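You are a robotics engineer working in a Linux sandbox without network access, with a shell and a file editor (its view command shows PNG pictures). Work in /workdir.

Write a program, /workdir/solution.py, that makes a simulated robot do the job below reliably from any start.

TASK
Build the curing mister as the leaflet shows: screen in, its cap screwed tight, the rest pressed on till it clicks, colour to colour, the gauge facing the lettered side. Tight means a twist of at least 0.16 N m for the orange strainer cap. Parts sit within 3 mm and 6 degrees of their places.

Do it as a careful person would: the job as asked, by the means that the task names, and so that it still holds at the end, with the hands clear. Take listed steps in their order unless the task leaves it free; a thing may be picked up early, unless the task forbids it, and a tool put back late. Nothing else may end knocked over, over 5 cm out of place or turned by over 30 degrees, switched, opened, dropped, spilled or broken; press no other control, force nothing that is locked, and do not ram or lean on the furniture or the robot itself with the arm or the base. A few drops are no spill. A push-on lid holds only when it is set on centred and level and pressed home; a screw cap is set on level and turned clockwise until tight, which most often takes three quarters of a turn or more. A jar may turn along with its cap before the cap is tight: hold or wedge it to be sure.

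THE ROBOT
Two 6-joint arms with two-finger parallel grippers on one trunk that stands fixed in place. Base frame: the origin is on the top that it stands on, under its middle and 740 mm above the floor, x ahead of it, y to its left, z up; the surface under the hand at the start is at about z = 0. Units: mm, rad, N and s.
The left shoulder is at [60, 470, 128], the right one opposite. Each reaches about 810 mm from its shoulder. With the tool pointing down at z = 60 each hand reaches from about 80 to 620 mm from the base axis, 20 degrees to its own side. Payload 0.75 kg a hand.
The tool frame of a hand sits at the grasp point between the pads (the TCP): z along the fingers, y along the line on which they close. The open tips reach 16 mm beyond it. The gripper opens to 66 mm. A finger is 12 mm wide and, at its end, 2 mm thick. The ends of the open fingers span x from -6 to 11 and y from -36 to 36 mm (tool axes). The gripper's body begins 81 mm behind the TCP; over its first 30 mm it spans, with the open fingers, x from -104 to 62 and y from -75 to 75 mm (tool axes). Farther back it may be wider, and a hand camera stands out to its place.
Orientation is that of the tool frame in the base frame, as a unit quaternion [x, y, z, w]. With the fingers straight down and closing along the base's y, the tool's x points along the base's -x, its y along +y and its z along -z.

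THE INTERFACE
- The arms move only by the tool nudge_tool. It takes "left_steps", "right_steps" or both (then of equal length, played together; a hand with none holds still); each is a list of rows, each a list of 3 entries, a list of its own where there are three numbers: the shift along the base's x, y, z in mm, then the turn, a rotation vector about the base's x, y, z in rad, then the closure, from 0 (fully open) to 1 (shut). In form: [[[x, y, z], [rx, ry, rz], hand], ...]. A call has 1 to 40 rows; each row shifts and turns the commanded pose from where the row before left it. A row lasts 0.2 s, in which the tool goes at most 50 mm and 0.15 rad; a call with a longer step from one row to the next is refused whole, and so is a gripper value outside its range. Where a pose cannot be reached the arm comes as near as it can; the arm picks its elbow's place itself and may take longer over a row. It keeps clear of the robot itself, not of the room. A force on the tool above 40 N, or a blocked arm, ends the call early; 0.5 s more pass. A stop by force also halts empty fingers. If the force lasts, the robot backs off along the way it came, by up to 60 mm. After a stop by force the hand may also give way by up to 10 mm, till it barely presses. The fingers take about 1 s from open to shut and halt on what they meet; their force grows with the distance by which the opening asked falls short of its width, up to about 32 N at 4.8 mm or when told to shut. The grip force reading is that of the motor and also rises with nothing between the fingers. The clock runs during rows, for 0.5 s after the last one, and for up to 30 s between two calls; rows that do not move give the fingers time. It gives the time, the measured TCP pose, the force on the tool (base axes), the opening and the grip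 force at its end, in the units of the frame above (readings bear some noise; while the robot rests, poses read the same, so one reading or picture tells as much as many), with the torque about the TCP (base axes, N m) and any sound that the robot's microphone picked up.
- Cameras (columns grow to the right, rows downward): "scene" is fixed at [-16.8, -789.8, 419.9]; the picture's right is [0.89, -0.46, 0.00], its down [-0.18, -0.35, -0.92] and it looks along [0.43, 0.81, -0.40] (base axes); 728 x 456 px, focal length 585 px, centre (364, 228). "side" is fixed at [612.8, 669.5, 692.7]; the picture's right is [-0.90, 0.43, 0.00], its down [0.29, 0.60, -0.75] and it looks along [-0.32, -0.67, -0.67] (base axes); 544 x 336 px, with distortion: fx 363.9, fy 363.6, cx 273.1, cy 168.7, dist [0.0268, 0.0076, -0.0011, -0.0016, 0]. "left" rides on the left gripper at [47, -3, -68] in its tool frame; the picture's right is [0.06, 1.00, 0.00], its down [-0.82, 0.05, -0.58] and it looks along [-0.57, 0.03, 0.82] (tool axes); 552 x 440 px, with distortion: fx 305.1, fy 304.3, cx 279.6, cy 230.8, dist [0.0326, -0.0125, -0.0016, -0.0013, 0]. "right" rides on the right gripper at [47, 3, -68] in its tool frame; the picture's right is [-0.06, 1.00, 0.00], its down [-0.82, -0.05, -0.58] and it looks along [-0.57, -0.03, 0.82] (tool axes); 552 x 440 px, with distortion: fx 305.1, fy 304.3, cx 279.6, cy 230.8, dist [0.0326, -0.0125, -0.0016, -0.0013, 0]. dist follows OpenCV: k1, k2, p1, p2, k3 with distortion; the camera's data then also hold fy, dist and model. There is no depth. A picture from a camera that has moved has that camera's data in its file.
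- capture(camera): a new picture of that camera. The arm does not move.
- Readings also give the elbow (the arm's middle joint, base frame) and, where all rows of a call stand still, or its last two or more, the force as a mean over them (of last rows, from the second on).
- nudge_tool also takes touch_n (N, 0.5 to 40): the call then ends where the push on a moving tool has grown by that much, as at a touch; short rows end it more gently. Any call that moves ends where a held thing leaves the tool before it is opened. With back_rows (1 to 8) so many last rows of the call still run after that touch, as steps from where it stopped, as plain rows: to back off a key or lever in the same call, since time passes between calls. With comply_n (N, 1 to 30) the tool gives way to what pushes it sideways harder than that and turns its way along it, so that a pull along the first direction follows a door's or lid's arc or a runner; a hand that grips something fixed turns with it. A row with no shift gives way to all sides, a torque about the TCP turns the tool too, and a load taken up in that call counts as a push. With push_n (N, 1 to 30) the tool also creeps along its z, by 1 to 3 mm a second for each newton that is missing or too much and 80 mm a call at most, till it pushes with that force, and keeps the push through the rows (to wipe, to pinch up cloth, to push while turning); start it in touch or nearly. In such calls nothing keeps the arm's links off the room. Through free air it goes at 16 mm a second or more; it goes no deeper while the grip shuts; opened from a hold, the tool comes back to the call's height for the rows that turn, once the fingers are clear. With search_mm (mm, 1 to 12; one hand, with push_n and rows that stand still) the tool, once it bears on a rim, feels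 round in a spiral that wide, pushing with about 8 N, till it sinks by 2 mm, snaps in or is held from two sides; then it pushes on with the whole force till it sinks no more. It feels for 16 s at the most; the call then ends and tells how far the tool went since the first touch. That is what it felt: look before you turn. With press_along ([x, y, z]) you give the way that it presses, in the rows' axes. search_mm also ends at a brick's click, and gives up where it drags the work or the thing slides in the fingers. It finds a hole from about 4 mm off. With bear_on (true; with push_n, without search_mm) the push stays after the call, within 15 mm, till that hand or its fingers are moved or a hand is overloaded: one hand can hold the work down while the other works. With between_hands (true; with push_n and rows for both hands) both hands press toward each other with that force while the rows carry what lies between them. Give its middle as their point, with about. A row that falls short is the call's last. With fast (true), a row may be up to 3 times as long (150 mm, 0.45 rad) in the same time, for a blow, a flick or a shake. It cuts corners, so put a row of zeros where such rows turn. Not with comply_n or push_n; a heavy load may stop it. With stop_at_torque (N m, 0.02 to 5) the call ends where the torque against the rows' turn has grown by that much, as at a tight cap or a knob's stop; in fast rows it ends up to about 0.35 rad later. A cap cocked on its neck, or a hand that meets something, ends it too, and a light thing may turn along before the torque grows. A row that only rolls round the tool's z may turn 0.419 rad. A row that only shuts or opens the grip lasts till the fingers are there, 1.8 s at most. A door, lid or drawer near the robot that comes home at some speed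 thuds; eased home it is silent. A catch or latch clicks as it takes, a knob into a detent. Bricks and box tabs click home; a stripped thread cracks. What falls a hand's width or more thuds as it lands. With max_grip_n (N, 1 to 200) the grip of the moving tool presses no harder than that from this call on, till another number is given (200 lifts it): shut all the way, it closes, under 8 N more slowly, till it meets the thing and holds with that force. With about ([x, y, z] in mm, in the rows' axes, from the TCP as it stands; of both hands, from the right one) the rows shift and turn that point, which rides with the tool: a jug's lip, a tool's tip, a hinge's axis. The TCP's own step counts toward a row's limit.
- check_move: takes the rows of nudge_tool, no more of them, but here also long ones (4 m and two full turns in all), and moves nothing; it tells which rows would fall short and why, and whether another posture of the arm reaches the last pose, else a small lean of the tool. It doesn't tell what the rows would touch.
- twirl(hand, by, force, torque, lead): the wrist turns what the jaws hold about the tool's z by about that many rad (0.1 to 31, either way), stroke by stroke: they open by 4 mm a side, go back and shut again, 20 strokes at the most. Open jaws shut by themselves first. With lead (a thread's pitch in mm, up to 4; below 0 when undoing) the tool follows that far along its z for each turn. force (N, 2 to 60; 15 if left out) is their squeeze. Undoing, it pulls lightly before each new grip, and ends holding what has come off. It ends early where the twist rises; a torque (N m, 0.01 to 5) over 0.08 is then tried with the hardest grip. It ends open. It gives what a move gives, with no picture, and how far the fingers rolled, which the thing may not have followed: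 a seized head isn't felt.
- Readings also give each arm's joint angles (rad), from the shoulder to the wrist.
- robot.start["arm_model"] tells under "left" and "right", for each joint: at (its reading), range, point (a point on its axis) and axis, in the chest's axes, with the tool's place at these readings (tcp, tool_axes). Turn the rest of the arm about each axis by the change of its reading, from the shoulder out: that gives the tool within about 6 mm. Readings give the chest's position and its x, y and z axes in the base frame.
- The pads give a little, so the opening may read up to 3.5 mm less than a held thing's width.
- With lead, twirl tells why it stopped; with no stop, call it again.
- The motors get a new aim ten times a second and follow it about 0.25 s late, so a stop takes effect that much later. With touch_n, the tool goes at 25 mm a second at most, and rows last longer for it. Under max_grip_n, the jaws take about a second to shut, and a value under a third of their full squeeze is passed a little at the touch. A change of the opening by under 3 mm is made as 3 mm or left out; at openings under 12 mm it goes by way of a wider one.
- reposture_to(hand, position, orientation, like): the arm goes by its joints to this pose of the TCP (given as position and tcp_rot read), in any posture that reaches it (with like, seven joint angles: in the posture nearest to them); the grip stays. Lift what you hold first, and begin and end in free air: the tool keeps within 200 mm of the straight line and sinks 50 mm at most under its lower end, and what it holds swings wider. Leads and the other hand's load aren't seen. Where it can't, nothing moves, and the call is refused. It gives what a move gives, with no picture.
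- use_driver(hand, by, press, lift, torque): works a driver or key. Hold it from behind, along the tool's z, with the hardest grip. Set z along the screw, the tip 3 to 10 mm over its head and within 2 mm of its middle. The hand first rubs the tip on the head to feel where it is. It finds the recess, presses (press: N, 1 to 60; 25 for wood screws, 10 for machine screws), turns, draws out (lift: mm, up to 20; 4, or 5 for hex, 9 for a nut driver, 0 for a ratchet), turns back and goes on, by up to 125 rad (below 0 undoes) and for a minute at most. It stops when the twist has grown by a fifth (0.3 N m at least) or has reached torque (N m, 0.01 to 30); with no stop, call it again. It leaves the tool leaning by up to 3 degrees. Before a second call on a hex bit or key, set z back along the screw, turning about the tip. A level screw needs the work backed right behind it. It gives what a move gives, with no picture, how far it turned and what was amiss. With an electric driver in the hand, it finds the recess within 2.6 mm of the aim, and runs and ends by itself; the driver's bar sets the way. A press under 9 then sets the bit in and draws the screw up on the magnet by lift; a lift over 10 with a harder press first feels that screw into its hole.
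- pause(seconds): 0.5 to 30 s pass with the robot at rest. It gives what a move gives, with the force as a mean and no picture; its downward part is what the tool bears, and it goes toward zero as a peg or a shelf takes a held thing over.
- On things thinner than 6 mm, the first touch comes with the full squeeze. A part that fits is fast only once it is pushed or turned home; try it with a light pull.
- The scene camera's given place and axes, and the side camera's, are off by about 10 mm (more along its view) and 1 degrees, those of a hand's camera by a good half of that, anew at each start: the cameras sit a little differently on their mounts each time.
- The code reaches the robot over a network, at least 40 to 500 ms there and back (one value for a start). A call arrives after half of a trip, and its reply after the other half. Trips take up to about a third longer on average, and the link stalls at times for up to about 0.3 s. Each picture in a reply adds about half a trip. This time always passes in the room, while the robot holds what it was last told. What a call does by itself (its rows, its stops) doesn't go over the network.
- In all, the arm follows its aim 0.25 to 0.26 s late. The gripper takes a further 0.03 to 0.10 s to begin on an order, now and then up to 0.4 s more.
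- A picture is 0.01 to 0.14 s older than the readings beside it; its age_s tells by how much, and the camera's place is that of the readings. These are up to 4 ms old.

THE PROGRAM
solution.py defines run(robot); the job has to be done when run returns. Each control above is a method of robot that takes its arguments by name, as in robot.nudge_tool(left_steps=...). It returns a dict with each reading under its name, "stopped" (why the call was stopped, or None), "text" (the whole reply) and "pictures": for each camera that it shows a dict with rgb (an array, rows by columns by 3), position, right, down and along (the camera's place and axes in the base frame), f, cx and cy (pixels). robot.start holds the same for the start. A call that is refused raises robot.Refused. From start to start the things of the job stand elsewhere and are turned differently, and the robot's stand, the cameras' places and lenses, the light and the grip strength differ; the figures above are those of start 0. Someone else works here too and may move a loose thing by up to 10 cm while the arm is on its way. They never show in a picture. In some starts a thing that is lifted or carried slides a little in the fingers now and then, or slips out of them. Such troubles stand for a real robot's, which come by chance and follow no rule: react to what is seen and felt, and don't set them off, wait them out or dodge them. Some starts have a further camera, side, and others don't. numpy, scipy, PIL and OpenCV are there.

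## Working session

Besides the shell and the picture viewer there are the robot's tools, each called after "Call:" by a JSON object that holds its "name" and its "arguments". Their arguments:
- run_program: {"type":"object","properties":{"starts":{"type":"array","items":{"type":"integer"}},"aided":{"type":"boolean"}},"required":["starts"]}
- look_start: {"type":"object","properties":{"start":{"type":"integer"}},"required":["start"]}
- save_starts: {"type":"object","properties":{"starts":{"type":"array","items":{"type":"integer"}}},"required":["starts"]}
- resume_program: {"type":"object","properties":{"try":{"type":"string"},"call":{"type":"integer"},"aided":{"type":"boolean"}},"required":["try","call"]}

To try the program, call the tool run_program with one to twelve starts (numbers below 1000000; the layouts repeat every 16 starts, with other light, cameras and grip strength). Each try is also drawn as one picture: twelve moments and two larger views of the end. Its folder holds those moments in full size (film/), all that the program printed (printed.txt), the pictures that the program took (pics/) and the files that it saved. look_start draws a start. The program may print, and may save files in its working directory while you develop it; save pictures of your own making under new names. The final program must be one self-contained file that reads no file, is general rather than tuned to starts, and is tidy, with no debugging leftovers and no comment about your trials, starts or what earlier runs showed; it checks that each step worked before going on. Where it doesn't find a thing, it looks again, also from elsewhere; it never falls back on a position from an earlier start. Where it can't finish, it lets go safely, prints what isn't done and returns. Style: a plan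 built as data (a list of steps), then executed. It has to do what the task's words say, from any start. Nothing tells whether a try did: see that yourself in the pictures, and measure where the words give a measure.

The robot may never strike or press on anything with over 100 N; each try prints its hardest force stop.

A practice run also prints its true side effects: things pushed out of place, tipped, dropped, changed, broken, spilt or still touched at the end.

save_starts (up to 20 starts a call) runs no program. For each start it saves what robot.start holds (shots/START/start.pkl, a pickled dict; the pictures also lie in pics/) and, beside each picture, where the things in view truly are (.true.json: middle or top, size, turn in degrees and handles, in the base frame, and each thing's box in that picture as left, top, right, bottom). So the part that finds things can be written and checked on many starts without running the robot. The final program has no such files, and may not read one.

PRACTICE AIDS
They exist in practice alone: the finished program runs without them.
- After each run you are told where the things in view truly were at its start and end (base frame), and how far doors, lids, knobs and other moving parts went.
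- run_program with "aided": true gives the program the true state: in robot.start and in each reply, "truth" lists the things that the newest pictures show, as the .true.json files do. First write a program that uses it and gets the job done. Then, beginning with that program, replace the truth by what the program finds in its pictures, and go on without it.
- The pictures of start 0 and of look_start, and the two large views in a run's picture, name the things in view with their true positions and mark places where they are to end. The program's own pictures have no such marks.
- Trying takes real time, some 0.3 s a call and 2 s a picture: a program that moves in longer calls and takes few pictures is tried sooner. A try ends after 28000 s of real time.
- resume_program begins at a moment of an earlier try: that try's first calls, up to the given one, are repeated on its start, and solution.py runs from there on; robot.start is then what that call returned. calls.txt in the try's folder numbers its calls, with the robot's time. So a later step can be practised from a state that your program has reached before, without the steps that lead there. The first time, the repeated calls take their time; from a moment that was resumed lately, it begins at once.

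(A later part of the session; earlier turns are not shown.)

```bash
cd /workdir; ls runs/003_start0 runs/003_start0/pics; head -5 runs/003_start0/printed.txt; cut -c1-400 runs/003_start0/calls.txt | head -40
```

```text
runs/003_start0:
calls.txt
film
film.png
pics
printed.txt
solution.py

runs/003_start0/pics:
000_left.json
000_left.png
000_right.json
000_right.png
000_scene.json
000_scene.png
000_side.json
000_side.png
003_left.json
003_left.png
006_left.json
006_left.png
008_left.json
008_left.png
010_left.json
010_left.png
013_left.json
013_left.png
015_left.json
015_left.png
017_left.json
017_left.png
019_left.json
019_left.png
022_left.json
022_left.png
024_left.json
024_left.png
027_left.json
027_left.png
030_left.json
030_left.png
032_left.json
032_left.png
['Refused', 'start']
move right [300, -300, 300] -> [303.2, -295.7, 297.9] [0.   0.46 0.  ] None 2.0 []
time: 2.0
left_position: [285.7, 49.2, 261.9]
left_tcp_rot: [0.001, 1.0, 0.005, -0.005]
1 2.0 s nudge_tool
2 4.2 s nudge_tool
3 4.3 s capture
4 5.3 s nudge_tool
5 5.4 s capture
6 7.2 s nudge_tool
7 7.3 s capture
8 8.8 s nudge_tool
9 8.8 s capture
10 10.7 s nudge_tool
11 10.9 s capture
12 11.7 s nudge_tool
13 11.8 s capture
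14 13.7 s nudge_tool
15 13.8 s capture
16 14.8 s nudge_tool
17 15.0 s capture
18 15.8 s nudge_tool
19 15.9 s capture
20 16.7 s nudge_tool
21 16.8 s capture
22 19.2 s nudge_tool
23 20.8 s nudge_tool
24 20.8 s capture
25 22.4 s nudge_tool
26 22.5 s capture
27 24.2 s nudge_tool
28 24.2 s capture
```

View /workdir/runs/003_start0/film.png

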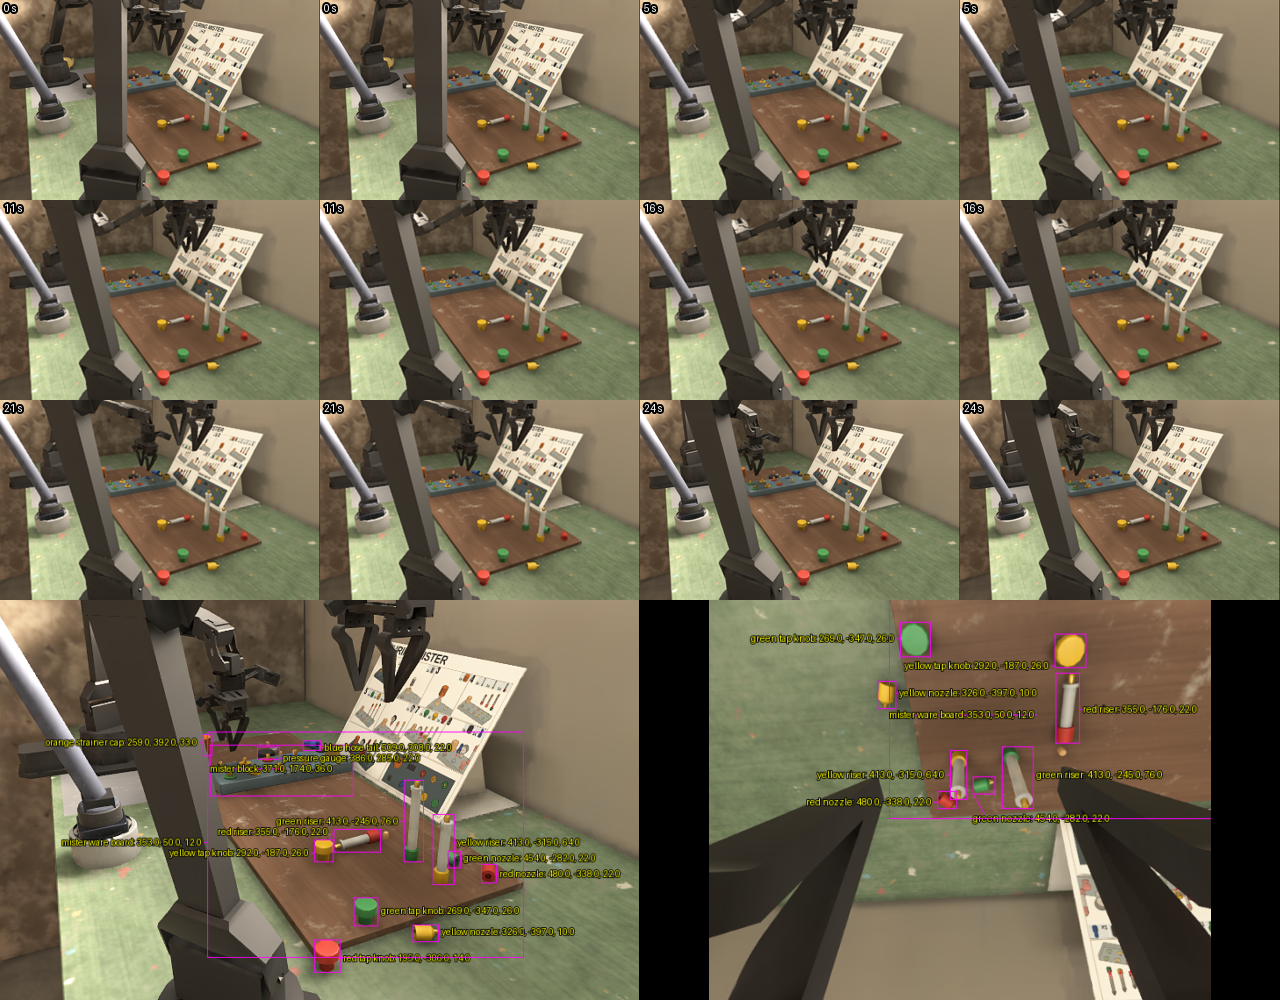

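```bash
cd /workdir; cat > tools/mont.py <<'E'
import sys,cv2,numpy as np,os
# mont.py out cols scale rot files...
out,cols,scale,rot=sys.argv[1],int(sys.argv[2]),float(sys.argv[3]),int(sys.argv[4])
ims=[]
for f in sys.argv[5:]:
    im=cv2.imread(f)
    if rot: im=im[::-1,::-1].copy()
    im=cv2.resize(im,None,fx=scale,fy=scale,interpolation=cv2.INTER_CUBIC if scale>1 else cv2.INTER_AREA)
    cv2.putText(im,os.path.basename(f)[:-4],(5,18),0,0.55,(0,255,255),1,cv2.LINE_AA)
    ims.append(im)
h=max(i.shape[0] for i in ims);w=max(i.shape[1] for i in ims)
rows=(len(ims)+cols-1)//cols
M=np.zeros((rows*h,cols*w,3),np.uint8)
for k,i in enumerate(ims): M[k//cols*h:k//cols*h+i.shape[0],k%cols*w:k%cols*w+i.shape[1]]=i
cv2.imwrite(out,M)
E
cd runs/003_start0/pics; python3 ../../../tools/mont.py /workdir/view/m.png 2 1.5 1 003_left.png 013_left.png 017_left.png 019_left.png;  python3 ../../../tools/mont.py /workdir/view/m2.png 3 1 1 027_left.png 030_left.png 032_left.png
```

```text
(no output)
```

View /workdir/view/m.png

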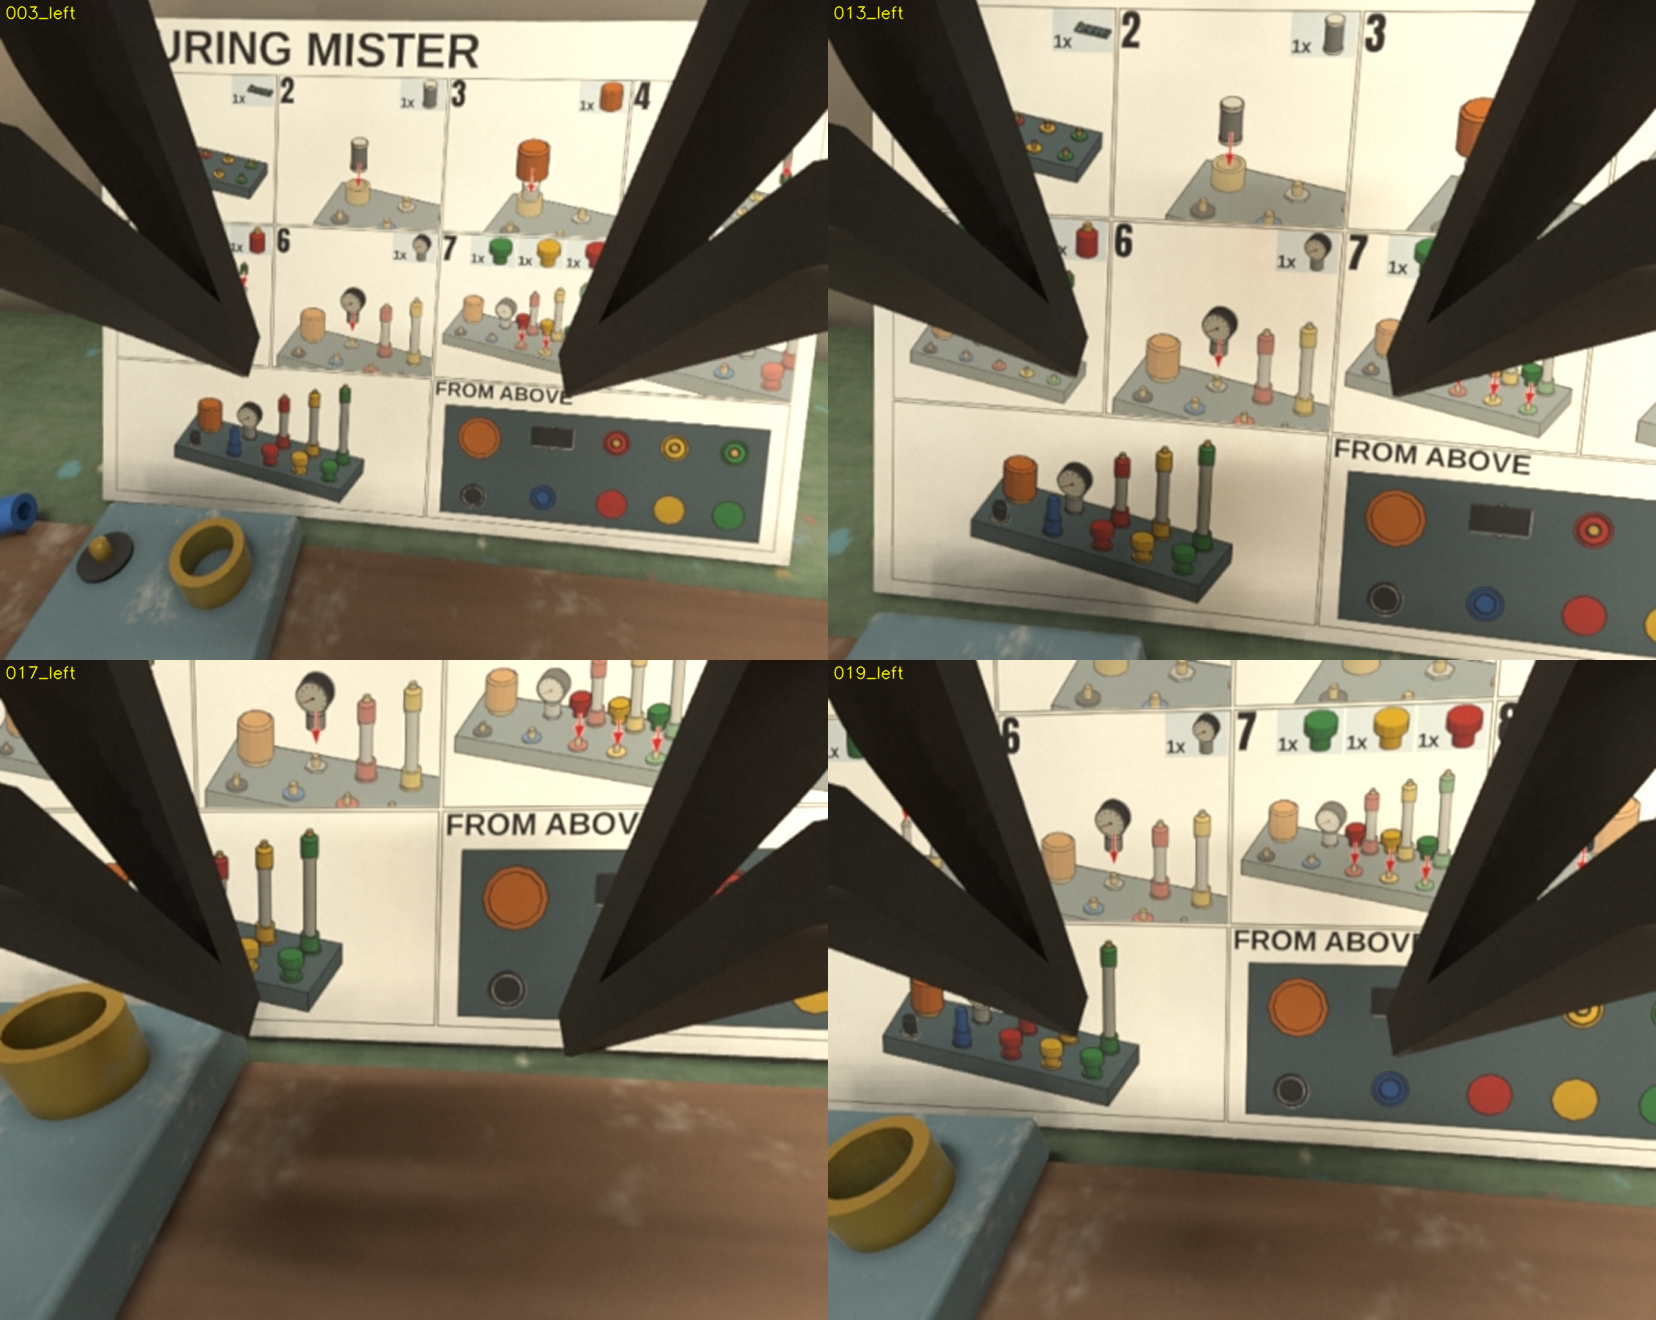

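View /workdir/view/m2.png

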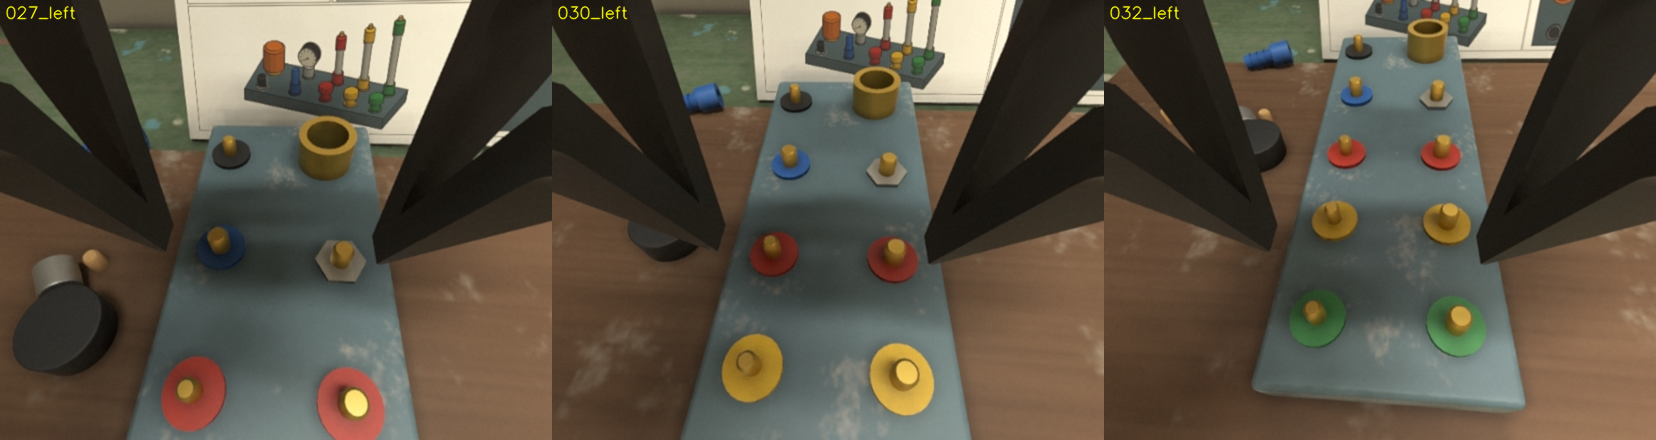

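```bash
cd /workdir; cat > solution.py <<'E'
import numpy as np
from scipy.spatial.transform import Rotation as Rot
DOWN=Rot.from_quat([0,1,0,0])
def run(robot):
    h='left'
    def show(tag,r):
        print('%-22s'%tag,r['time'],r[h+'_position'],np.round((Rot.from_quat(r[h+'_tcp_rot'])*DOWN.inv()).as_rotvec()*57.3,1),r[h+'_joint angles'],r[h+'_contact_force'],r[h+'_torque'],r['stopped'])
    def n(rows,tag,**k):
        r=robot.nudge_tool(**{h+'_steps':rows},**k); show(tag,r); return r
    Z=[[0,0,0],[0,0,0],0]
    robot.nudge_tool(right_steps=[[[0,-30,0],[0,0,0],0]]*4)
    show('start',robot.start)
    n([[[10,0,-20],[0,0,0],0]]*5,'+50,0,-100')
    for i in range(3): n([Z]*2,'zero')
    show('pause',robot.pause(seconds=3))
    for i in range(8): n([[[1,0,0],[0,0,0],0]],'x+1')
    for i in range(12): n([[[-1,0,0],[0,0,0],0]],'x-1')
    for i in range(10): n([[[0,0,1],[0,0,0],0]],'z+1')
    for i in range(12): n([[[0,0,-1],[0,0,0],0]],'z-1')
    for i in range(10): n([[[0,1,0],[0,0,0],0]],'y+1')
    for i in range(3):
        n([[[20,0,0],[0,0,0],0]],'x+20')
        n([[[-20,0,0],[0,0,0],0]],'x-20')
    for i in range(2):
        n([[[0,0,20],[0,0,0],0]],'z+20')
        n([[[0,0,-20],[0,0,0],0]],'z-20')
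    r=n([[[40,-40,0],[0,0,0],0]]*10,'far')
    print(r['text'])
    print(robot.check_move(left_steps=[[[100,-100,0],[0,0,0],0]])['text'])
E
```

```text
(no output)
```

Call:
{"name": "run_program", "arguments": {"starts": [0]}}

```text
start 0: the program crashed; ended at 59 s after 69 calls; force stops 0; side effects: none; picture: runs/004_start0/film.png
truly, at the start (base frame, mm): mister block middle [371.0, 174.0, 36.0], turned -179.0 degrees; strainer screen middle [162.0, 213.0, 21.0], turned 159.0 degrees; red riser middle [355.0, -176.0, 22.0], turned -179.0 degrees; red nozzle middle [480.0, -338.0, 22.0], turned 60.0 degrees; red tap knob middle [195.0, -386.0, 14.0], turned 1.0 degrees; yellow riser middle [413.0, -315.0, 64.0], turned -90.0 degrees; yellow nozzle middle [326.0, -397.0, 10.0], turned -112.0 degrees; yellow tap knob middle [292.0, -187.0, 26.0], turned 21.0 degrees; green riser middle [413.0, -245.0, 76.0], turned -90.0 degrees; green nozzle middle [454.0, -282.0, 22.0], turned -172.0 degrees; green tap knob middle [269.0, -347.0, 26.0], turned -13.0 degrees; pressure gauge middle [386.0, 285.0, 22.0], turned -53.0 degrees; blue hose tail middle [509.0, 308.0, 22.0], turned 107.0 degrees; black drain cap middle [161.0, 304.0, 10.0], turned 162.0 degrees; orange strainer cap middle [259.0, 392.0, 33.0], turned 71.0 degrees; mister ware board middle [353.0, 50.0, 12.0], turned -90.0 degrees
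truly, at the end (base frame, mm): mister block middle [371.0, 174.0, 36.0], turned -179.0 degrees; strainer screen middle [162.0, 213.0, 21.0], turned 159.0 degrees; red riser middle [355.0, -176.0, 22.0], turned -179.0 degrees; red nozzle middle [480.0, -338.0, 22.0], turned 60.0 degrees; red tap knob middle [195.0, -386.0, 14.0], turned 1.0 degrees; yellow riser middle [413.0, -315.0, 64.0], turned -90.0 degrees; yellow nozzle middle [326.0, -397.0, 10.0], turned -112.0 degrees; yellow tap knob middle [292.0, -187.0, 26.0], turned 21.0 degrees; green riser middle [413.0, -245.0, 76.0], turned -90.0 degrees; green nozzle middle [454.0, -282.0, 22.0], turned -172.0 degrees; green tap knob middle [269.0, -347.0, 26.0], turned -13.0 degrees; pressure gauge middle [386.0, 285.0, 22.0], turned -53.0 degrees; blue hose tail middle [509.0, 308.0, 22.0], turned 107.0 degrees; black drain cap middle [161.0, 304.0, 10.0], turned 162.0 degrees; orange strainer cap middle [259.0, 392.0, 33.0], turned 71.0 degrees; mister ware board middle [353.0, 50.0, 12.0], turned -90.0 degrees
0, 1.086, 0.002, 1.573, 0.986] [12.9, -21.5, 4.3] [0.35, 0.24, 0.07] None
y+1                    51.2 [330.2, 58.4, 148.2] [ 1.8  1.3 -0.1] [0.99, 0.518, 0.0, 1.091, 0.002, 1.571, 0.986] [14.6, -22.5, 4.5] [0.33, 0.24, 0.06] None
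x+20                   52.0 [349.0, 60.7, 162.8] [ 0.2  0.2 -0.1] [0.955, 0.527, 0.0, 1.026, 0.002, 1.593, 0.953] [-15.2, 19.4, -7.2] [-0.31, -0.2, 0.02] None
x-20                   52.8 [334.8, 59.9, 147.1] [ 1.8  1.3 -0.1] [0.981, 0.524, 0.0, 1.087, 0.002, 1.571, 0.977] [15.4, -23.2, 3.5] [0.3, 0.15, -0.06] None
x+20                   53.5 [348.9, 61.1, 161.8] [ 0.2  0.2 -0.1] [0.955, 0.524, 0.0, 1.035, 0.002, 1.588, 0.951] [-13.4, 20.3, -7.5] [-0.33, -0.2, 0.03] None
x-20                   54.3 [334.7, 59.9, 147.5] [ 1.7  1.3 -0.1] [0.981, 0.524, 0.0, 1.084, 0.002, 1.573, 0.977] [15.9, -21.5, 4.3] [0.3, 0.17, -0.05] None
x+20                   55.1 [349.0, 60.7, 162.6] [ 0.2  0.2 -0.1] [0.956, 0.527, 0.0, 1.028, 0.002, 1.592, 0.953] [-15.0, 19.1, -7.0] [-0.31, -0.22, 0.06] None
x-20                   55.9 [335.4, 60.1, 146.8] [ 1.8  1.3 -0.1] [0.979, 0.525, 0.0, 1.086, 0.002, 1.571, 0.976] [16.1, -21.3, 3.7] [0.32, 0.22, 0.0] None
z+20                   56.7 [333.2, 62.6, 162.1] [ 2.1  1.5 -0.1] [0.979, 0.515, 0.0, 1.051, 0.002, 1.621, 0.977] [0.5, 0.9, -8.2] [-0.32, -0.17, -0.03] None
z-20                   57.5 [332.9, 62.7, 148.2] [ 1.8  1.3 -0.1] [0.981, 0.51, 0.0, 1.105, 0.002, 1.566, 0.977] [15.9, -21.0, 3.7] [0.26, 0.23, -0.01] None
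z+20                   58.3 [332.4, 63.0, 164.6] [ 1.8  1.3 -0.1] [0.981, 0.506, 0.0, 1.056, 0.002, 1.62, 0.977] [-1.4, 3.3, -8.1] [-0.29, -0.16, -0.04] None
z-20                   59.1 [332.7, 61.6, 150.1] [ 1.5  1.1 -0.1] [0.981, 0.508, 0.0, 1.103, 0.002, 1.566, 0.979] [13.8, -19.1, 4.4] [0.25, 0.21, -0.02] None
Traceback (most recent call last):
  File "solution.py", line 27, in run
    r=n([[[40,-40,0],[0,0,0],0]]*10,'far')
  File "solution.py", line 9, in n
    r=robot.nudge_tool(**{h+'_steps':rows},**k); show(tag,r); return r
Refused: row 1 steps farther than a row can; nothing moved
```

```bash
cd /workdir; cat $(ls -d runs/* | tail -1)/printed.txt
```

```text
start                  0.0 [286.2, 49.6, 262.0] [0.7 0.3 0. ] [1.077, 0.506, 0.0, 0.724, 0.0, 1.925, 1.077] [0.6, 0.0, 1.3] [0.01, 0.01, 0.01] None
+50,0,-100             3.0 [334.5, 52.2, 170.7] [-0.2  0.  -0.1] [0.99, 0.515, 0.0, 1.021, 0.003, 1.604, 0.986] [1.3, -3.2, 7.0] [0.22, 0.26, 0.01] None
zero                   4.0 [334.3, 52.2, 169.5] [-0.2  0.  -0.1] [0.988, 0.515, 0.0, 1.023, 0.003, 1.6, 0.986] [1.4, -3.1, 6.0] [0.29, 0.26, 0.05] None
zero                   5.0 [334.4, 52.4, 169.1] [-0.2  0.1 -0.1] [0.988, 0.515, 0.0, 1.025, 0.003, 1.6, 0.986] [0.1, -1.6, 6.5] [0.28, 0.23, 0.04] None
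zero                   6.0 [334.4, 52.3, 168.9] [-0.1  0.1 -0.1] [0.988, 0.517, 0.0, 1.025, 0.003, 1.6, 0.986] [0.0, -0.4, 5.8] [0.26, 0.25, 0.02] None
pause                  9.5 [334.7, 52.6, 167.8] [ 0.   0.1 -0.1] [0.988, 0.517, 0.0, 1.026, 0.003, 1.6, 0.986] [-0.9, 1.7, 3.2] [0.2, 0.19, 0.04] None
x+1                    10.3 [334.7, 52.7, 166.6] [ 0.1  0.2 -0.1] [0.988, 0.518, 0.0, 1.026, 0.003, 1.599, 0.986] [-11.7, 14.2, -4.1] [-0.25, -0.06, 0.02] None
x+1                    11.2 [335.4, 52.7, 165.8] [ 0.2  0.3 -0.1] [0.986, 0.522, 0.0, 1.026, 0.003, 1.599, 0.984] [-13.9, 20.6, -6.9] [-0.3, -0.16, 0.05] None
x+1                    12.0 [336.6, 52.2, 166.0] [ 0.1  0.2 -0.1] [0.984, 0.525, 0.0, 1.019, 0.003, 1.602, 0.983] [-14.0, 19.6, -8.5] [-0.35, -0.16, 0.03] None
x+1                    12.8 [337.1, 52.2, 166.3] [ 0.1  0.2 -0.1] [0.984, 0.527, 0.0, 1.016, 0.003, 1.604, 0.981] [-13.9, 19.7, -8.2] [-0.38, -0.17, 0.07] None
x+1                    13.5 [337.7, 52.1, 166.5] [ 0.1  0.2 -0.1] [0.983, 0.529, 0.0, 1.012, 0.003, 1.606, 0.981] [-14.2, 21.0, -8.0] [-0.36, -0.16, 0.04] None
x+1                    14.3 [339.8, 52.5, 166.2] [ 0.1  0.2 -0.1] [0.979, 0.532, 0.0, 1.009, 0.003, 1.606, 0.977] [-15.2, 20.5, -8.7] [-0.35, -0.2, 0.07] None
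x+1                    15.1 [340.1, 52.5, 165.8] [ 0.1  0.2 -0.1] [0.979, 0.532, 0.0, 1.007, 0.002, 1.606, 0.976] [-14.2, 19.5, -7.5] [-0.33, -0.21, 0.03] None
x+1                    15.9 [341.2, 52.0, 165.7] [ 0.1  0.2 -0.1] [0.977, 0.539, 0.0, 0.997, 0.002, 1.611, 0.974] [-13.6, 20.1, -7.7] [-0.36, -0.16, 0.04] None
x-1                    16.7 [341.3, 51.9, 165.7] [ 0.2  0.2 -0.1] [0.977, 0.539, 0.0, 0.995, 0.002, 1.611, 0.974] [-4.2, 7.9, -1.1] [-0.15, -0.03, 0.0] None
x-1                    17.5 [341.3, 51.8, 165.6] [ 0.2  0.2 -0.1] [0.977, 0.539, 0.0, 0.995, 0.002, 1.611, 0.974] [3.4, -5.1, 6.3] [0.28, 0.25, -0.02] None
x-1                    18.3 [341.2, 51.9, 165.3] [ 0.2  0.3 -0.1] [0.977, 0.539, 0.0, 0.997, 0.002, 1.611, 0.974] [3.7, -3.2, 5.6] [0.26, 0.23, -0.03] None
x-1                    19.1 [340.6, 51.4, 165.1] [ 0.2  0.3 -0.1] [0.979, 0.539, 0.0, 0.997, 0.002, 1.611, 0.977] [6.2, -7.4, 5.4] [0.24, 0.2, -0.03] None
x-1                    19.9 [340.0, 51.9, 163.3] [ 0.5  0.5 -0.1] [0.979, 0.541, 0.0, 1.002, 0.002, 1.609, 0.977] [6.9, -9.3, 6.0] [0.3, 0.25, -0.06] None
x-1                    20.7 [338.7, 51.4, 162.7] [ 0.5  0.5 -0.1] [0.983, 0.541, 0.0, 1.004, 0.002, 1.609, 0.979] [4.7, -7.0, 5.3] [0.21, 0.19, -0.02] None
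x-1                    21.5 [337.6, 51.9, 159.3] [ 0.8  0.6 -0.1] [0.984, 0.541, 0.0, 1.016, 0.002, 1.602, 0.981] [8.7, -12.7, 6.1] [0.28, 0.28, -0.05] None
x-1                    22.4 [336.8, 51.4, 158.8] [ 0.8  0.7 -0.1] [0.986, 0.541, 0.0, 1.018, 0.002, 1.602, 0.983] [6.7, -8.6, 3.9] [0.21, 0.15, -0.02] None
x-1                    23.2 [336.2, 51.2, 158.5] [ 0.8  0.7 -0.1] [0.988, 0.541, 0.0, 1.019, 0.002, 1.602, 0.984] [10.9, -15.3, 6.5] [0.14, 0.2, -0.05] None
x-1                    24.0 [335.4, 51.3, 158.3] [ 0.9  0.7 -0.1] [0.988, 0.539, 0.0, 1.019, 0.002, 1.602, 0.984] [10.9, -14.4, 5.8] [0.23, 0.25, -0.07] None
x-1                    24.8 [333.9, 50.9, 157.1] [ 1.   0.8 -0.1] [0.991, 0.539, 0.0, 1.025, 0.002, 1.6, 0.988] [11.0, -16.3, 5.4] [0.31, 0.26, -0.04] None
x-1                    25.6 [332.8, 51.3, 155.5] [ 1.3  0.9 -0.1] [0.991, 0.539, 0.0, 1.03, 0.002, 1.599, 0.99] [12.3, -18.5, 6.0] [0.28, 0.25, -0.03] None
z+1                    26.4 [332.2, 50.8, 155.5] [ 1.3  0.9 -0.1] [0.995, 0.539, 0.0, 1.031, 0.002, 1.599, 0.991] [8.1, -8.8, 1.4] [0.04, 0.09, -0.05] None
z+1                    27.1 [332.1, 50.8, 155.6] [ 1.1  0.9 -0.1] [0.995, 0.539, 0.0, 1.031, 0.002, 1.599, 0.991] [3.0, -4.3, -1.5] [-0.04, 0.0, -0.04] None
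z+1                    27.9 [331.8, 51.3, 155.8] [ 1.4  1.  -0.1] [0.995, 0.539, 0.0, 1.031, 0.002, 1.602, 0.991] [-4.2, 7.3, -7.9] [-0.36, -0.21, -0.01] None
z+1                    28.7 [331.6, 51.3, 156.0] [ 1.3  1.  -0.2] [0.995, 0.539, 0.0, 1.03, 0.002, 1.602, 0.991] [-2.7, 5.1, -8.0] [-0.33, -0.23, -0.01] None
z+1                    29.5 [331.6, 51.3, 158.1] [ 1.3  1.  -0.2] [0.995, 0.538, 0.0, 1.023, 0.002, 1.609, 0.991] [-5.2, 9.1, -8.5] [-0.32, -0.17, -0.01] None
z+1                    30.3 [331.7, 51.4, 159.4] [ 1.3  1.  -0.2] [0.995, 0.538, 0.0, 1.019, 0.002, 1.613, 0.991] [-5.5, 9.5, -8.7] [-0.37, -0.15, -0.01] None
z+1                    31.1 [331.7, 51.4, 160.1] [ 1.3  1.  -0.2] [0.995, 0.538, 0.0, 1.018, 0.002, 1.614, 0.991] [-6.3, 10.0, -8.2] [-0.34, -0.17, -0.01] None
z+1                    31.9 [331.7, 51.3, 162.1] [ 1.3  1.  -0.2] [0.995, 0.538, 0.0, 1.012, 0.002, 1.621, 0.991] [-6.5, 9.3, -7.9] [-0.38, -0.22, -0.02] None
z+1                    32.6 [331.9, 50.7, 165.3] [ 1.1  0.8 -0.2] [0.995, 0.538, 0.0, 1.002, 0.002, 1.627, 0.991] [-7.7, 11.4, -7.9] [-0.34, -0.18, -0.01] None
z+1                    33.4 [332.0, 50.8, 165.8] [ 1.1  0.8 -0.2] [0.995, 0.538, 0.0, 1.0, 0.002, 1.63, 0.991] [-7.2, 10.5, -8.5] [-0.32, -0.18, 0.02] None
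z-1                    34.5 [332.1, 50.7, 166.1] [ 1.1  0.8 -0.2] [0.995, 0.538, 0.0, 0.998, 0.002, 1.63, 0.991] [0.4, -1.9, -0.9] [0.15, 0.15, 0.01] None
z-1                    35.2 [332.1, 50.7, 166.1] [ 1.1  0.8 -0.2] [0.995, 0.538, 0.0, 0.998, 0.002, 1.63, 0.991] [7.6, -13.3, 4.8] [0.31, 0.24, -0.02] None
z-1                    36.0 [331.8, 50.7, 164.6] [ 1.1  0.8 -0.2] [0.995, 0.538, 0.0, 1.004, 0.002, 1.625, 0.991] [11.5, -16.7, 6.0] [0.3, 0.26, 0.01] None
z-1                    36.8 [331.7, 50.8, 164.3] [ 1.1  0.8 -0.2] [0.995, 0.536, 0.0, 1.005, 0.002, 1.625, 0.991] [5.9, -8.2, 2.8] [0.25, 0.21, -0.04] None
z-1                    37.6 [331.9, 50.3, 164.3] [ 1.   0.7 -0.2] [0.995, 0.536, 0.0, 1.005, 0.002, 1.621, 0.991] [9.0, -13.8, 4.6] [0.32, 0.25, -0.04] None
z-1                    38.4 [332.0, 50.2, 162.1] [ 1.   0.7 -0.2] [0.995, 0.536, 0.0, 1.014, 0.002, 1.613, 0.991] [10.5, -15.6, 5.3] [0.34, 0.2, -0.05] None
z-1                    39.2 [331.6, 50.9, 158.6] [ 1.1  0.9 -0.2] [0.995, 0.536, 0.0, 1.025, 0.002, 1.606, 0.991] [10.8, -17.8, 6.2] [0.31, 0.24, -0.01] None
z-1                    40.0 [331.6, 50.9, 158.5] [ 1.1  0.9 -0.2] [0.995, 0.536, 0.0, 1.026, 0.002, 1.606, 0.991] [10.7, -16.7, 5.5] [0.35, 0.26, -0.03] None
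z-1                    40.8 [331.6, 50.8, 158.5] [ 1.1  0.8 -0.2] [0.995, 0.536, 0.0, 1.026, 0.002, 1.604, 0.991] [11.0, -16.1, 4.6] [0.31, 0.23, -0.04] None
z-1                    41.6 [331.5, 50.7, 156.7] [ 1.1  0.8 -0.2] [0.995, 0.536, 0.0, 1.031, 0.002, 1.599, 0.991] [10.8, -16.4, 6.5] [0.29, 0.2, -0.04] None
z-1                    42.4 [331.4, 50.9, 155.9] [ 1.1  0.8 -0.2] [0.995, 0.536, 0.0, 1.037, 0.002, 1.595, 0.991] [11.1, -17.0, 6.2] [0.33, 0.23, 0.0] None
z-1                    43.2 [331.5, 50.9, 155.0] [ 1.1  0.8 -0.2] [0.995, 0.536, 0.0, 1.038, 0.002, 1.592, 0.991] [10.9, -17.2, 5.9] [0.36, 0.26, -0.01] None
y+1                    44.0 [331.3, 51.1, 154.5] [ 1.1  0.9 -0.2] [0.995, 0.536, 0.0, 1.042, 0.002, 1.592, 0.991] [11.1, -17.7, 5.8] [0.33, 0.27, -0.02] None
y+1                    44.7 [330.9, 51.8, 152.5] [ 1.4  1.  -0.2] [0.995, 0.534, 0.0, 1.047, 0.002, 1.588, 0.991] [11.3, -18.0, 4.4] [0.19, 0.16, 0.0] None
y+1                    45.6 [330.1, 52.9, 148.9] [ 1.7  1.1 -0.2] [0.995, 0.534, 0.0, 1.061, 0.002, 1.583, 0.991] [13.9, -22.9, 4.4] [0.28, 0.22, 0.02] None
y+1                    46.4 [330.5, 53.1, 148.6] [ 1.6  1.1 -0.1] [0.995, 0.534, 0.0, 1.063, 0.002, 1.581, 0.991] [13.2, -22.0, 5.1] [0.31, 0.27, 0.07] None
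y+1                    47.2 [330.5, 55.0, 147.8] [ 1.8  1.1 -0.1] [0.993, 0.531, 0.0, 1.073, 0.002, 1.578, 0.99] [12.0, -20.9, 2.7] [0.25, 0.16, 0.06] None
y+1                    48.0 [330.5, 55.7, 148.3] [ 1.7  1.3 -0.1] [0.991, 0.527, 0.0, 1.075, 0.002, 1.578, 0.988] [13.7, -23.1, 4.4] [0.3, 0.23, 0.03] None
y+1                    48.8 [330.5, 55.8, 148.3] [ 1.7  1.3 -0.1] [0.991, 0.527, 0.0, 1.075, 0.002, 1.576, 0.988] [13.6, -22.1, 3.6] [0.27, 0.19, 0.03] None
y+1                    49.6 [330.7, 57.3, 147.8] [ 1.8  1.3 -0.1] [0.99, 0.522, 0.0, 1.086, 0.002, 1.573, 0.986] [14.1, -24.1, 4.3] [0.36, 0.25, 0.05] None
y+1                    50.4 [330.7, 57.4, 147.9] [ 1.8  1.3 -0.1] [0.99, 0.522, 0.0, 1.086, 0.002, 1.573, 0.986] [12.9, -21.5, 4.3] [0.35, 0.24, 0.07] None
y+1                    51.2 [330.2, 58.4, 148.2] [ 1.8  1.3 -0.1] [0.99, 0.518, 0.0, 1.091, 0.002, 1.571, 0.986] [14.6, -22.5, 4.5] [0.33, 0.24, 0.06] None
x+20                   52.0 [349.0, 60.7, 162.8] [ 0.2  0.2 -0.1] [0.955, 0.527, 0.0, 1.026, 0.002, 1.593, 0.953] [-15.2, 19.4, -7.2] [-0.31, -0.2, 0.02] None
x-20                   52.8 [334.8, 59.9, 147.1] [ 1.8  1.3 -0.1] [0.981, 0.524, 0.0, 1.087, 0.002, 1.571, 0.977] [15.4, -23.2, 3.5] [0.3, 0.15, -0.06] None
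x+20                   53.5 [348.9, 61.1, 161.8] [ 0.2  0.2 -0.1] [0.955, 0.524, 0.0, 1.035, 0.002, 1.588, 0.951] [-13.4, 20.3, -7.5] [-0.33, -0.2, 0.03] None
x-20                   54.3 [334.7, 59.9, 147.5] [ 1.7  1.3 -0.1] [0.981, 0.524, 0.0, 1.084, 0.002, 1.573, 0.977] [15.9, -21.5, 4.3] [0.3, 0.17, -0.05] None
x+20                   55.1 [349.0, 60.7, 162.6] [ 0.2  0.2 -0.1] [0.956, 0.527, 0.0, 1.028, 0.002, 1.592, 0.953] [-15.0, 19.1, -7.0] [-0.31, -0.22, 0.06] None
x-20                   55.9 [335.4, 60.1, 146.8] [ 1.8  1.3 -0.1] [0.979, 0.525, 0.0, 1.086, 0.002, 1.571, 0.976] [16.1, -21.3, 3.7] [0.32, 0.22, 0.0] None
z+20                   56.7 [333.2, 62.6, 162.1] [ 2.1  1.5 -0.1] [0.979, 0.515, 0.0, 1.051, 0.002, 1.621, 0.977] [0.5, 0.9, -8.2] [-0.32, -0.17, -0.03] None
z-20                   57.5 [332.9, 62.7, 148.2] [ 1.8  1.3 -0.1] [0.981, 0.51, 0.0, 1.105, 0.002, 1.566, 0.977] [15.9, -21.0, 3.7] [0.26, 0.23, -0.01] None
z+20                   58.3 [332.4, 63.0, 164.6] [ 1.8  1.3 -0.1] [0.981, 0.506, 0.0, 1.056, 0.002, 1.62, 0.977] [-1.4, 3.3, -8.1] [-0.29, -0.16, -0.04] None
z-20                   59.1 [332.7, 61.6, 150.1] [ 1.5  1.1 -0.1] [0.981, 0.508, 0.0, 1.103, 0.002, 1.566, 0.979] [13.8, -19.1, 4.4] [0.25, 0.21, -0.02] None
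Traceback (most recent call last):
  File "solution.py", line 27, in run
    r=n([[[40,-40,0],[0,0,0],0]]*10,'far')
  File "solution.py", line 9, in n
    r=robot.nudge_tool(**{h+'_steps':rows},**k); show(tag,r); return r
Refused: row 1 steps farther than a row can; nothing moved
```

```bash
cd /workdir; mkdir -p dev; cat > dev/base0.py <<'E'
import numpy as np, pickle
from scipy.spatial.transform import Rotation as Rot
L1,L2,L3,DELTA=305.9,300.0,199.7,0.196
def Rz(a): c,s=np.cos(a),np.sin(a); return np.array([[c,-s,0],[s,c,0],[0,0,1.]])
def Ry(a): c,s=np.cos(a),np.sin(a); return np.array([[c,0,s],[0,1,0],[-s,0,c]])
def Rx(a): c,s=np.cos(a),np.sin(a); return np.array([[1,0,0],[0,c,-s],[0,s,c]])
def T(R,p): M=np.eye(4); M[:3,:3]=R; M[:3,3]=p; return M
SG={'left':-1,'right':1}
def fk(h,q):
    s=SG[h]; S=np.array([60,-470*s,128.]); A=Rz(s*q[0])
    e=S+L1*(A@Ry(q[1]+DELTA))[:,2]; B=A@Ry(q[1]+q[2]); w=e+L2*B[:,2]
    R=B@Rz(s*q[3])@Ry(q[4])@Rz(s*q[5]); return T(R,w+L3*R[:,2])
LO=np.array([-3.054,-1.815,0.035,-3.054,-1.83,-3.054]);HI=np.array([3.054,1.22,3.1,3.054,2.199,3.054])
def ik(h,M):
    s=SG[h]; S=np.array([60,-470*s,128.]); w=M[:3,3]-L3*M[:3,2]-S
    hd=np.arctan2(w[1],w[0]); r=np.hypot(w[0],w[1]); d=np.linalg.norm(w)
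    c=(d*d-L1*L1-L2*L2)/(2*L1*L2)
    if abs(c)>1: return None
    b=np.arccos(c); a=np.arctan2(r,w[2])-np.arctan2(L2*np.sin(b),L1+L2*np.cos(b))
    q1=a-DELTA; q2=b+DELTA; W=(Rz(hd)@Ry(q1+q2)).T@M[:3,:3]
    q=np.array([s*hd,q1,q2,s*np.arctan2(W[1,2],W[0,2]),np.arccos(np.clip(W[2,2],-1,1)),s*np.arctan2(W[2,1],-W[2,0])])
    return q if np.all(q>LO) and np.all(q<HI) else None
DOWN=Ry(np.pi)
def pose(p,yaw=0,tilt=0,roll=0):
    return T(Rz(np.radians(yaw))@Ry(-np.radians(tilt))@DOWN@Rz(np.radians(roll)),p)
class Bot:
    def __init__(s,robot):
        s.robot=robot; s.r=robot.start; s.g={'left':0,'right':0}; s.log=[]
        s.cmd={h:s.read(h) for h in SG}
    def read(s,h): return T(Rot.from_quat(s.r[h+'_tcp_rot']).as_matrix(),s.r[h+'_position'])
    def q(s,h): return np.delete(s.r[h+'_joint angles'],2)
    def play(s,h,poses,g=None,**k):
        if g is not None: s.g[h]=g
        rows=[];P=s.cmd[h]
        for M in poses:
            rows.append([list(M[:3,3]-P[:3,3]),list(Rot.from_matrix(M[:3,:3]@P[:3,:3].T).as_rotvec()),s.g[h]]);P=M
        for i in range(0,len(rows),40):
            s.r=s.robot.nudge_tool(**{h+'_steps':rows[i:i+40]},**k)
            if s.r['stopped']: print('STOP',s.r['stopped'])
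        s.cmd[h]=P
        return s.r
    def jmove(s,h,M,**k):
        q1=ik(h,M) if M.shape==(4,4) else M
        if q1 is None: print('unreachable',h,M[:3,3]); return None
        q0=ik(h,s.cmd[h]); n=1
        while True:
            Ps=[fk(h,q0+(q1-q0)*i/n) for i in range(n+1)]
            if all(np.linalg.norm(a[:3,3]-b[:3,3])<35 and Rot.from_matrix(a[:3,:3].T@b[:3,:3]).magnitude()<0.13 for a,b in zip(Ps,Ps[1:])): break
            n+=1
        return s.play(h,Ps[1:]+Ps[-1:]*2,**k)
    def line(s,h,M,step=30,**k):
        P=s.cmd[h]; d=M[:3,3]-P[:3,3]; w=Rot.from_matrix(M[:3,:3]@P[:3,:3].T).as_rotvec()
        n=int(max(1,np.ceil(np.linalg.norm(d)/step),np.ceil(np.linalg.norm(w)/0.12)))
        return s.play(h,[T(Rot.from_rotvec(w*i/n).as_matrix()@P[:3,:3],P[:3,3]+d*i/n) for i in range(1,n+1)]+[M],**k)
    def grip(s,h,g,**k): return s.play(h,[s.cmd[h]]*2,g=g,**k)
    def snap(s,cam,tag=''):
        r=s.robot.capture(camera=cam); p=r['pictures'][cam]
        s.log.append(dict(cam=cam,tag=tag,pic=p,r={k:v for k,v in s.r.items() if k not in('pictures','text','arm_model')},cmd={h:s.cmd[h].copy() for h in SG},truth=r.get('truth')))
        return p
    def save(s): pickle.dump(s.log,open('log.pkl','wb'))
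E
cat > dev/exp1.py <<'E'
import pickle
def run(robot):
    b=Bot(robot)
    tr={t['name']:t for t in robot.start['truth']}
    b.jmove('right',pose([300,-300,300]))
    for h,o in (('left',[300,300,300]),('right',[300,-300,300])):
        b.jmove(h,pose([450,50 if h=='left' else -10,230],tilt=20))
        for g in (0,0.3,0.6,0.8,1.0):
            b.grip(h,g); b.snap(h,'fingers'); print(h,g,b.r[h+'_width'],b.r[h+'_grip_force'])
        b.grip(h,0)
        b.jmove(h,pose(o))
    for n,t in tr.items():
        if n in('mister block','mister ware board'): continue
        c=np.array(t['centre']); h='left' if c[1]>0 else 'right'
        if 'nozzle' in n and 'yellow' not in n: continue
        if 'knob' in n and 'red' not in n: continue
        hd=np.degrees(np.arctan2(c[1]+470*SG[h],c[0]-60))
        top=t['foot_top_z'][1]
        for yaw,tilt,up in ((hd,-20,45),(hd,25,35),(hd+80*SG[h]*(1 if abs(c[1])>250 else 0),10,45)):
            M=pose([c[0],c[1],top+up],yaw=yaw,tilt=tilt); M[:3,3]-=M[:3,0]*35
            if 'red riser' in n: M[2,3]+=40
            H=M.copy(); H[2,3]=230
            if b.jmove(h,H) is None: continue
            b.line(h,M); b.snap(h,n); b.line(h,H)
    b.save()
E
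cat dev/base0.py dev/exp1.py > solution.py
```

```text
(no output)
```

Call:
{"name": "run_program", "arguments": {"starts": [9,4], "aided": true}}

```text
start 9: the program ran to its end; ended at 214 s after 138 calls; force stops 0; side effects: none; picture: runs/005_start9/film.png
truly, at the start (base frame, mm): mister block middle [401.0, 55.0, 36.0], turned 79.0 degrees; strainer screen middle [268.0, 204.0, 33.0], turned -103.0 degrees; red riser middle [397.0, -355.0, 20.0], turned -36.0 degrees; red nozzle middle [472.0, -360.0, 22.0], turned 18.0 degrees; red tap knob middle [163.0, -250.0, 14.0], turned -101.0 degrees; yellow riser middle [413.0, -315.0, 64.0], turned -90.0 degrees; yellow nozzle middle [428.0, -413.0, 9.0], turned 41.0 degrees; yellow tap knob middle [166.0, -178.0, 14.0], turned 103.0 degrees; green riser middle [413.0, -245.0, 76.0], turned -90.0 degrees; green nozzle middle [338.0, -197.0, 22.0], turned 147.0 degrees; green tap knob middle [291.0, -250.0, 26.0], turned -36.0 degrees; pressure gauge middle [483.0, 292.0, 22.0], turned 161.0 degrees; blue hose tail middle [414.0, 397.0, 22.0], turned 3.0 degrees; black drain cap middle [289.0, 312.0, 22.0], turned 8.0 degrees; orange strainer cap middle [142.0, 283.0, 21.0], turned -96.0 degrees; mister ware board middle [353.0, 50.0, 12.0], turned -90.0 degrees
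truly, at the end (base frame, mm): mister block middle [401.0, 55.0, 36.0], turned 79.0 degrees; strainer screen middle [268.0, 204.0, 33.0], turned -103.0 degrees; red riser middle [398.0, -355.0, 20.0], turned -25.0 degrees; red nozzle middle [473.0, -360.0, 21.0], turned 16.0 degrees; red tap knob middle [163.0, -250.0, 14.0], turned -101.0 degrees; yellow riser middle [413.0, -315.0, 64.0], turned -90.0 degrees; yellow nozzle middle [428.0, -413.0, 9.0], turned 41.0 degrees; yellow tap knob middle [166.0, -178.0, 14.0], turned 103.0 degrees; green riser middle [413.0, -245.0, 76.0], turned -90.0 degrees; green nozzle middle [336.0, -196.0, 22.0], turned 151.0 degrees; green tap knob middle [291.0, -250.0, 26.0], turned -36.0 degrees; pressure gauge middle [483.0, 292.0, 22.0], turned 161.0 degrees; blue hose tail middle [414.0, 395.0, 22.0], turned -53.0 degrees; black drain cap middle [289.0, 312.0, 22.0], turned 8.0 degrees; orange strainer cap middle [142.0, 283.0, 21.0], turned -96.0 degrees; mister leaflet middle [635.0, 53.0, 133.0], turned -89.0 degrees
left 0 66.1 0.0
left 0.3 46.1 0.0
left 0.6 26.1 0.1
left 0.8 13.0 0.0
left 1.0 0.0 25.8
unreachable right [450. -10. 230.]
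right 0 66.1 0.0
right 0.3 46.1 0.2
right 0.6 26.1 0.1
right 0.8 13.0 0.0
right 1.0 0.0 25.0
unreachable right [ 440.73443857 -227.3222417   230.        ]
unreachable left [513.31458596 279.24350756 230.        ]

start 4: the program ran to its end; ended at 266 s after 142 calls; force stops 0; side effects: none; picture: runs/005_start4/film.png
truly, at the start (base frame, mm): mister block middle [376.0, 28.0, 36.0], turned 89.0 degrees; strainer screen middle [156.0, 221.0, 11.0], turned -88.0 degrees; red riser middle [380.0, -358.0, 22.0], turned -84.0 degrees; red nozzle middle [552.0, -239.0, 10.0], turned 71.0 degrees; red tap knob middle [249.0, -260.0, 26.0], turned -150.0 degrees; yellow riser middle [413.0, -315.0, 64.0], turned -90.0 degrees; yellow nozzle middle [469.0, -447.0, 10.0], turned -95.0 degrees; yellow tap knob middle [244.0, -118.0, 26.0], turned -162.0 degrees; green riser middle [413.0, -245.0, 76.0], turned -90.0 degrees; green nozzle middle [360.0, -210.0, 21.0], turned -115.0 degrees; green tap knob middle [314.0, -291.0, 26.0], turned -58.0 degrees; pressure gauge middle [443.0, 363.0, 22.0], turned 124.0 degrees; blue hose tail middle [363.0, 320.0, 22.0], turned -138.0 degrees; black drain cap middle [233.0, 263.0, 22.0], turned -2.0 degrees; orange strainer cap middle [245.0, 421.0, 33.0], turned 82.0 degrees; mister ware board middle [353.0, 50.0, 12.0], turned -90.0 degrees
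truly, at the end (base frame, mm): mister block middle [376.0, 28.0, 36.0], turned 89.0 degrees; strainer screen middle [156.0, 221.0, 11.0], turned -88.0 degrees; red riser middle [380.0, -358.0, 22.0], turned -84.0 degrees; red nozzle middle [552.0, -239.0, 10.0], turned 71.0 degrees; red tap knob middle [249.0, -260.0, 26.0], turned -150.0 degrees; yellow riser middle [413.0, -315.0, 64.0], turned -90.0 degrees; yellow nozzle middle [469.0, -447.0, 10.0], turned -95.0 degrees; yellow tap knob middle [244.0, -118.0, 26.0], turned -162.0 degrees; green riser middle [413.0, -245.0, 76.0], turned -90.0 degrees; green nozzle middle [360.0, -210.0, 21.0], turned -115.0 degrees; green tap knob middle [314.0, -291.0, 26.0], turned -58.0 degrees; pressure gauge middle [443.0, 363.0, 22.0], turned 124.0 degrees; blue hose tail middle [363.0, 320.0, 22.0], turned -138.0 degrees; black drain cap middle [233.0, 263.0, 22.0], turned -2.0 degrees; orange strainer cap middle [245.0, 421.0, 33.0], turned 82.0 degrees; mister ware board middle [353.0, 50.0, 12.0], turned -90.0 degrees
left 0 66.0 0.0
left 0.3 46.0 0.1
left 0.6 26.0 0.1
left 0.8 13.0 0.0
left 1.0 0.0 24.7
unreachable right [450. -10. 230.]
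right 0 66.0 0.1
right 0.3 46.0 0.0
right 0.6 26.0 0.1
right 0.8 13.0 0.0
right 1.0 0.0 24.3
unreachable right [ 440.73443857 -227.3222417   230.        ]
```

```bash
cd /workdir; ls runs; ls runs/*start9
```

```text
002_start5
003_start0
004_start0
005_start4
005_start9
calls.txt
film
film.png
log.pkl
pics
printed.txt
solution.py
```

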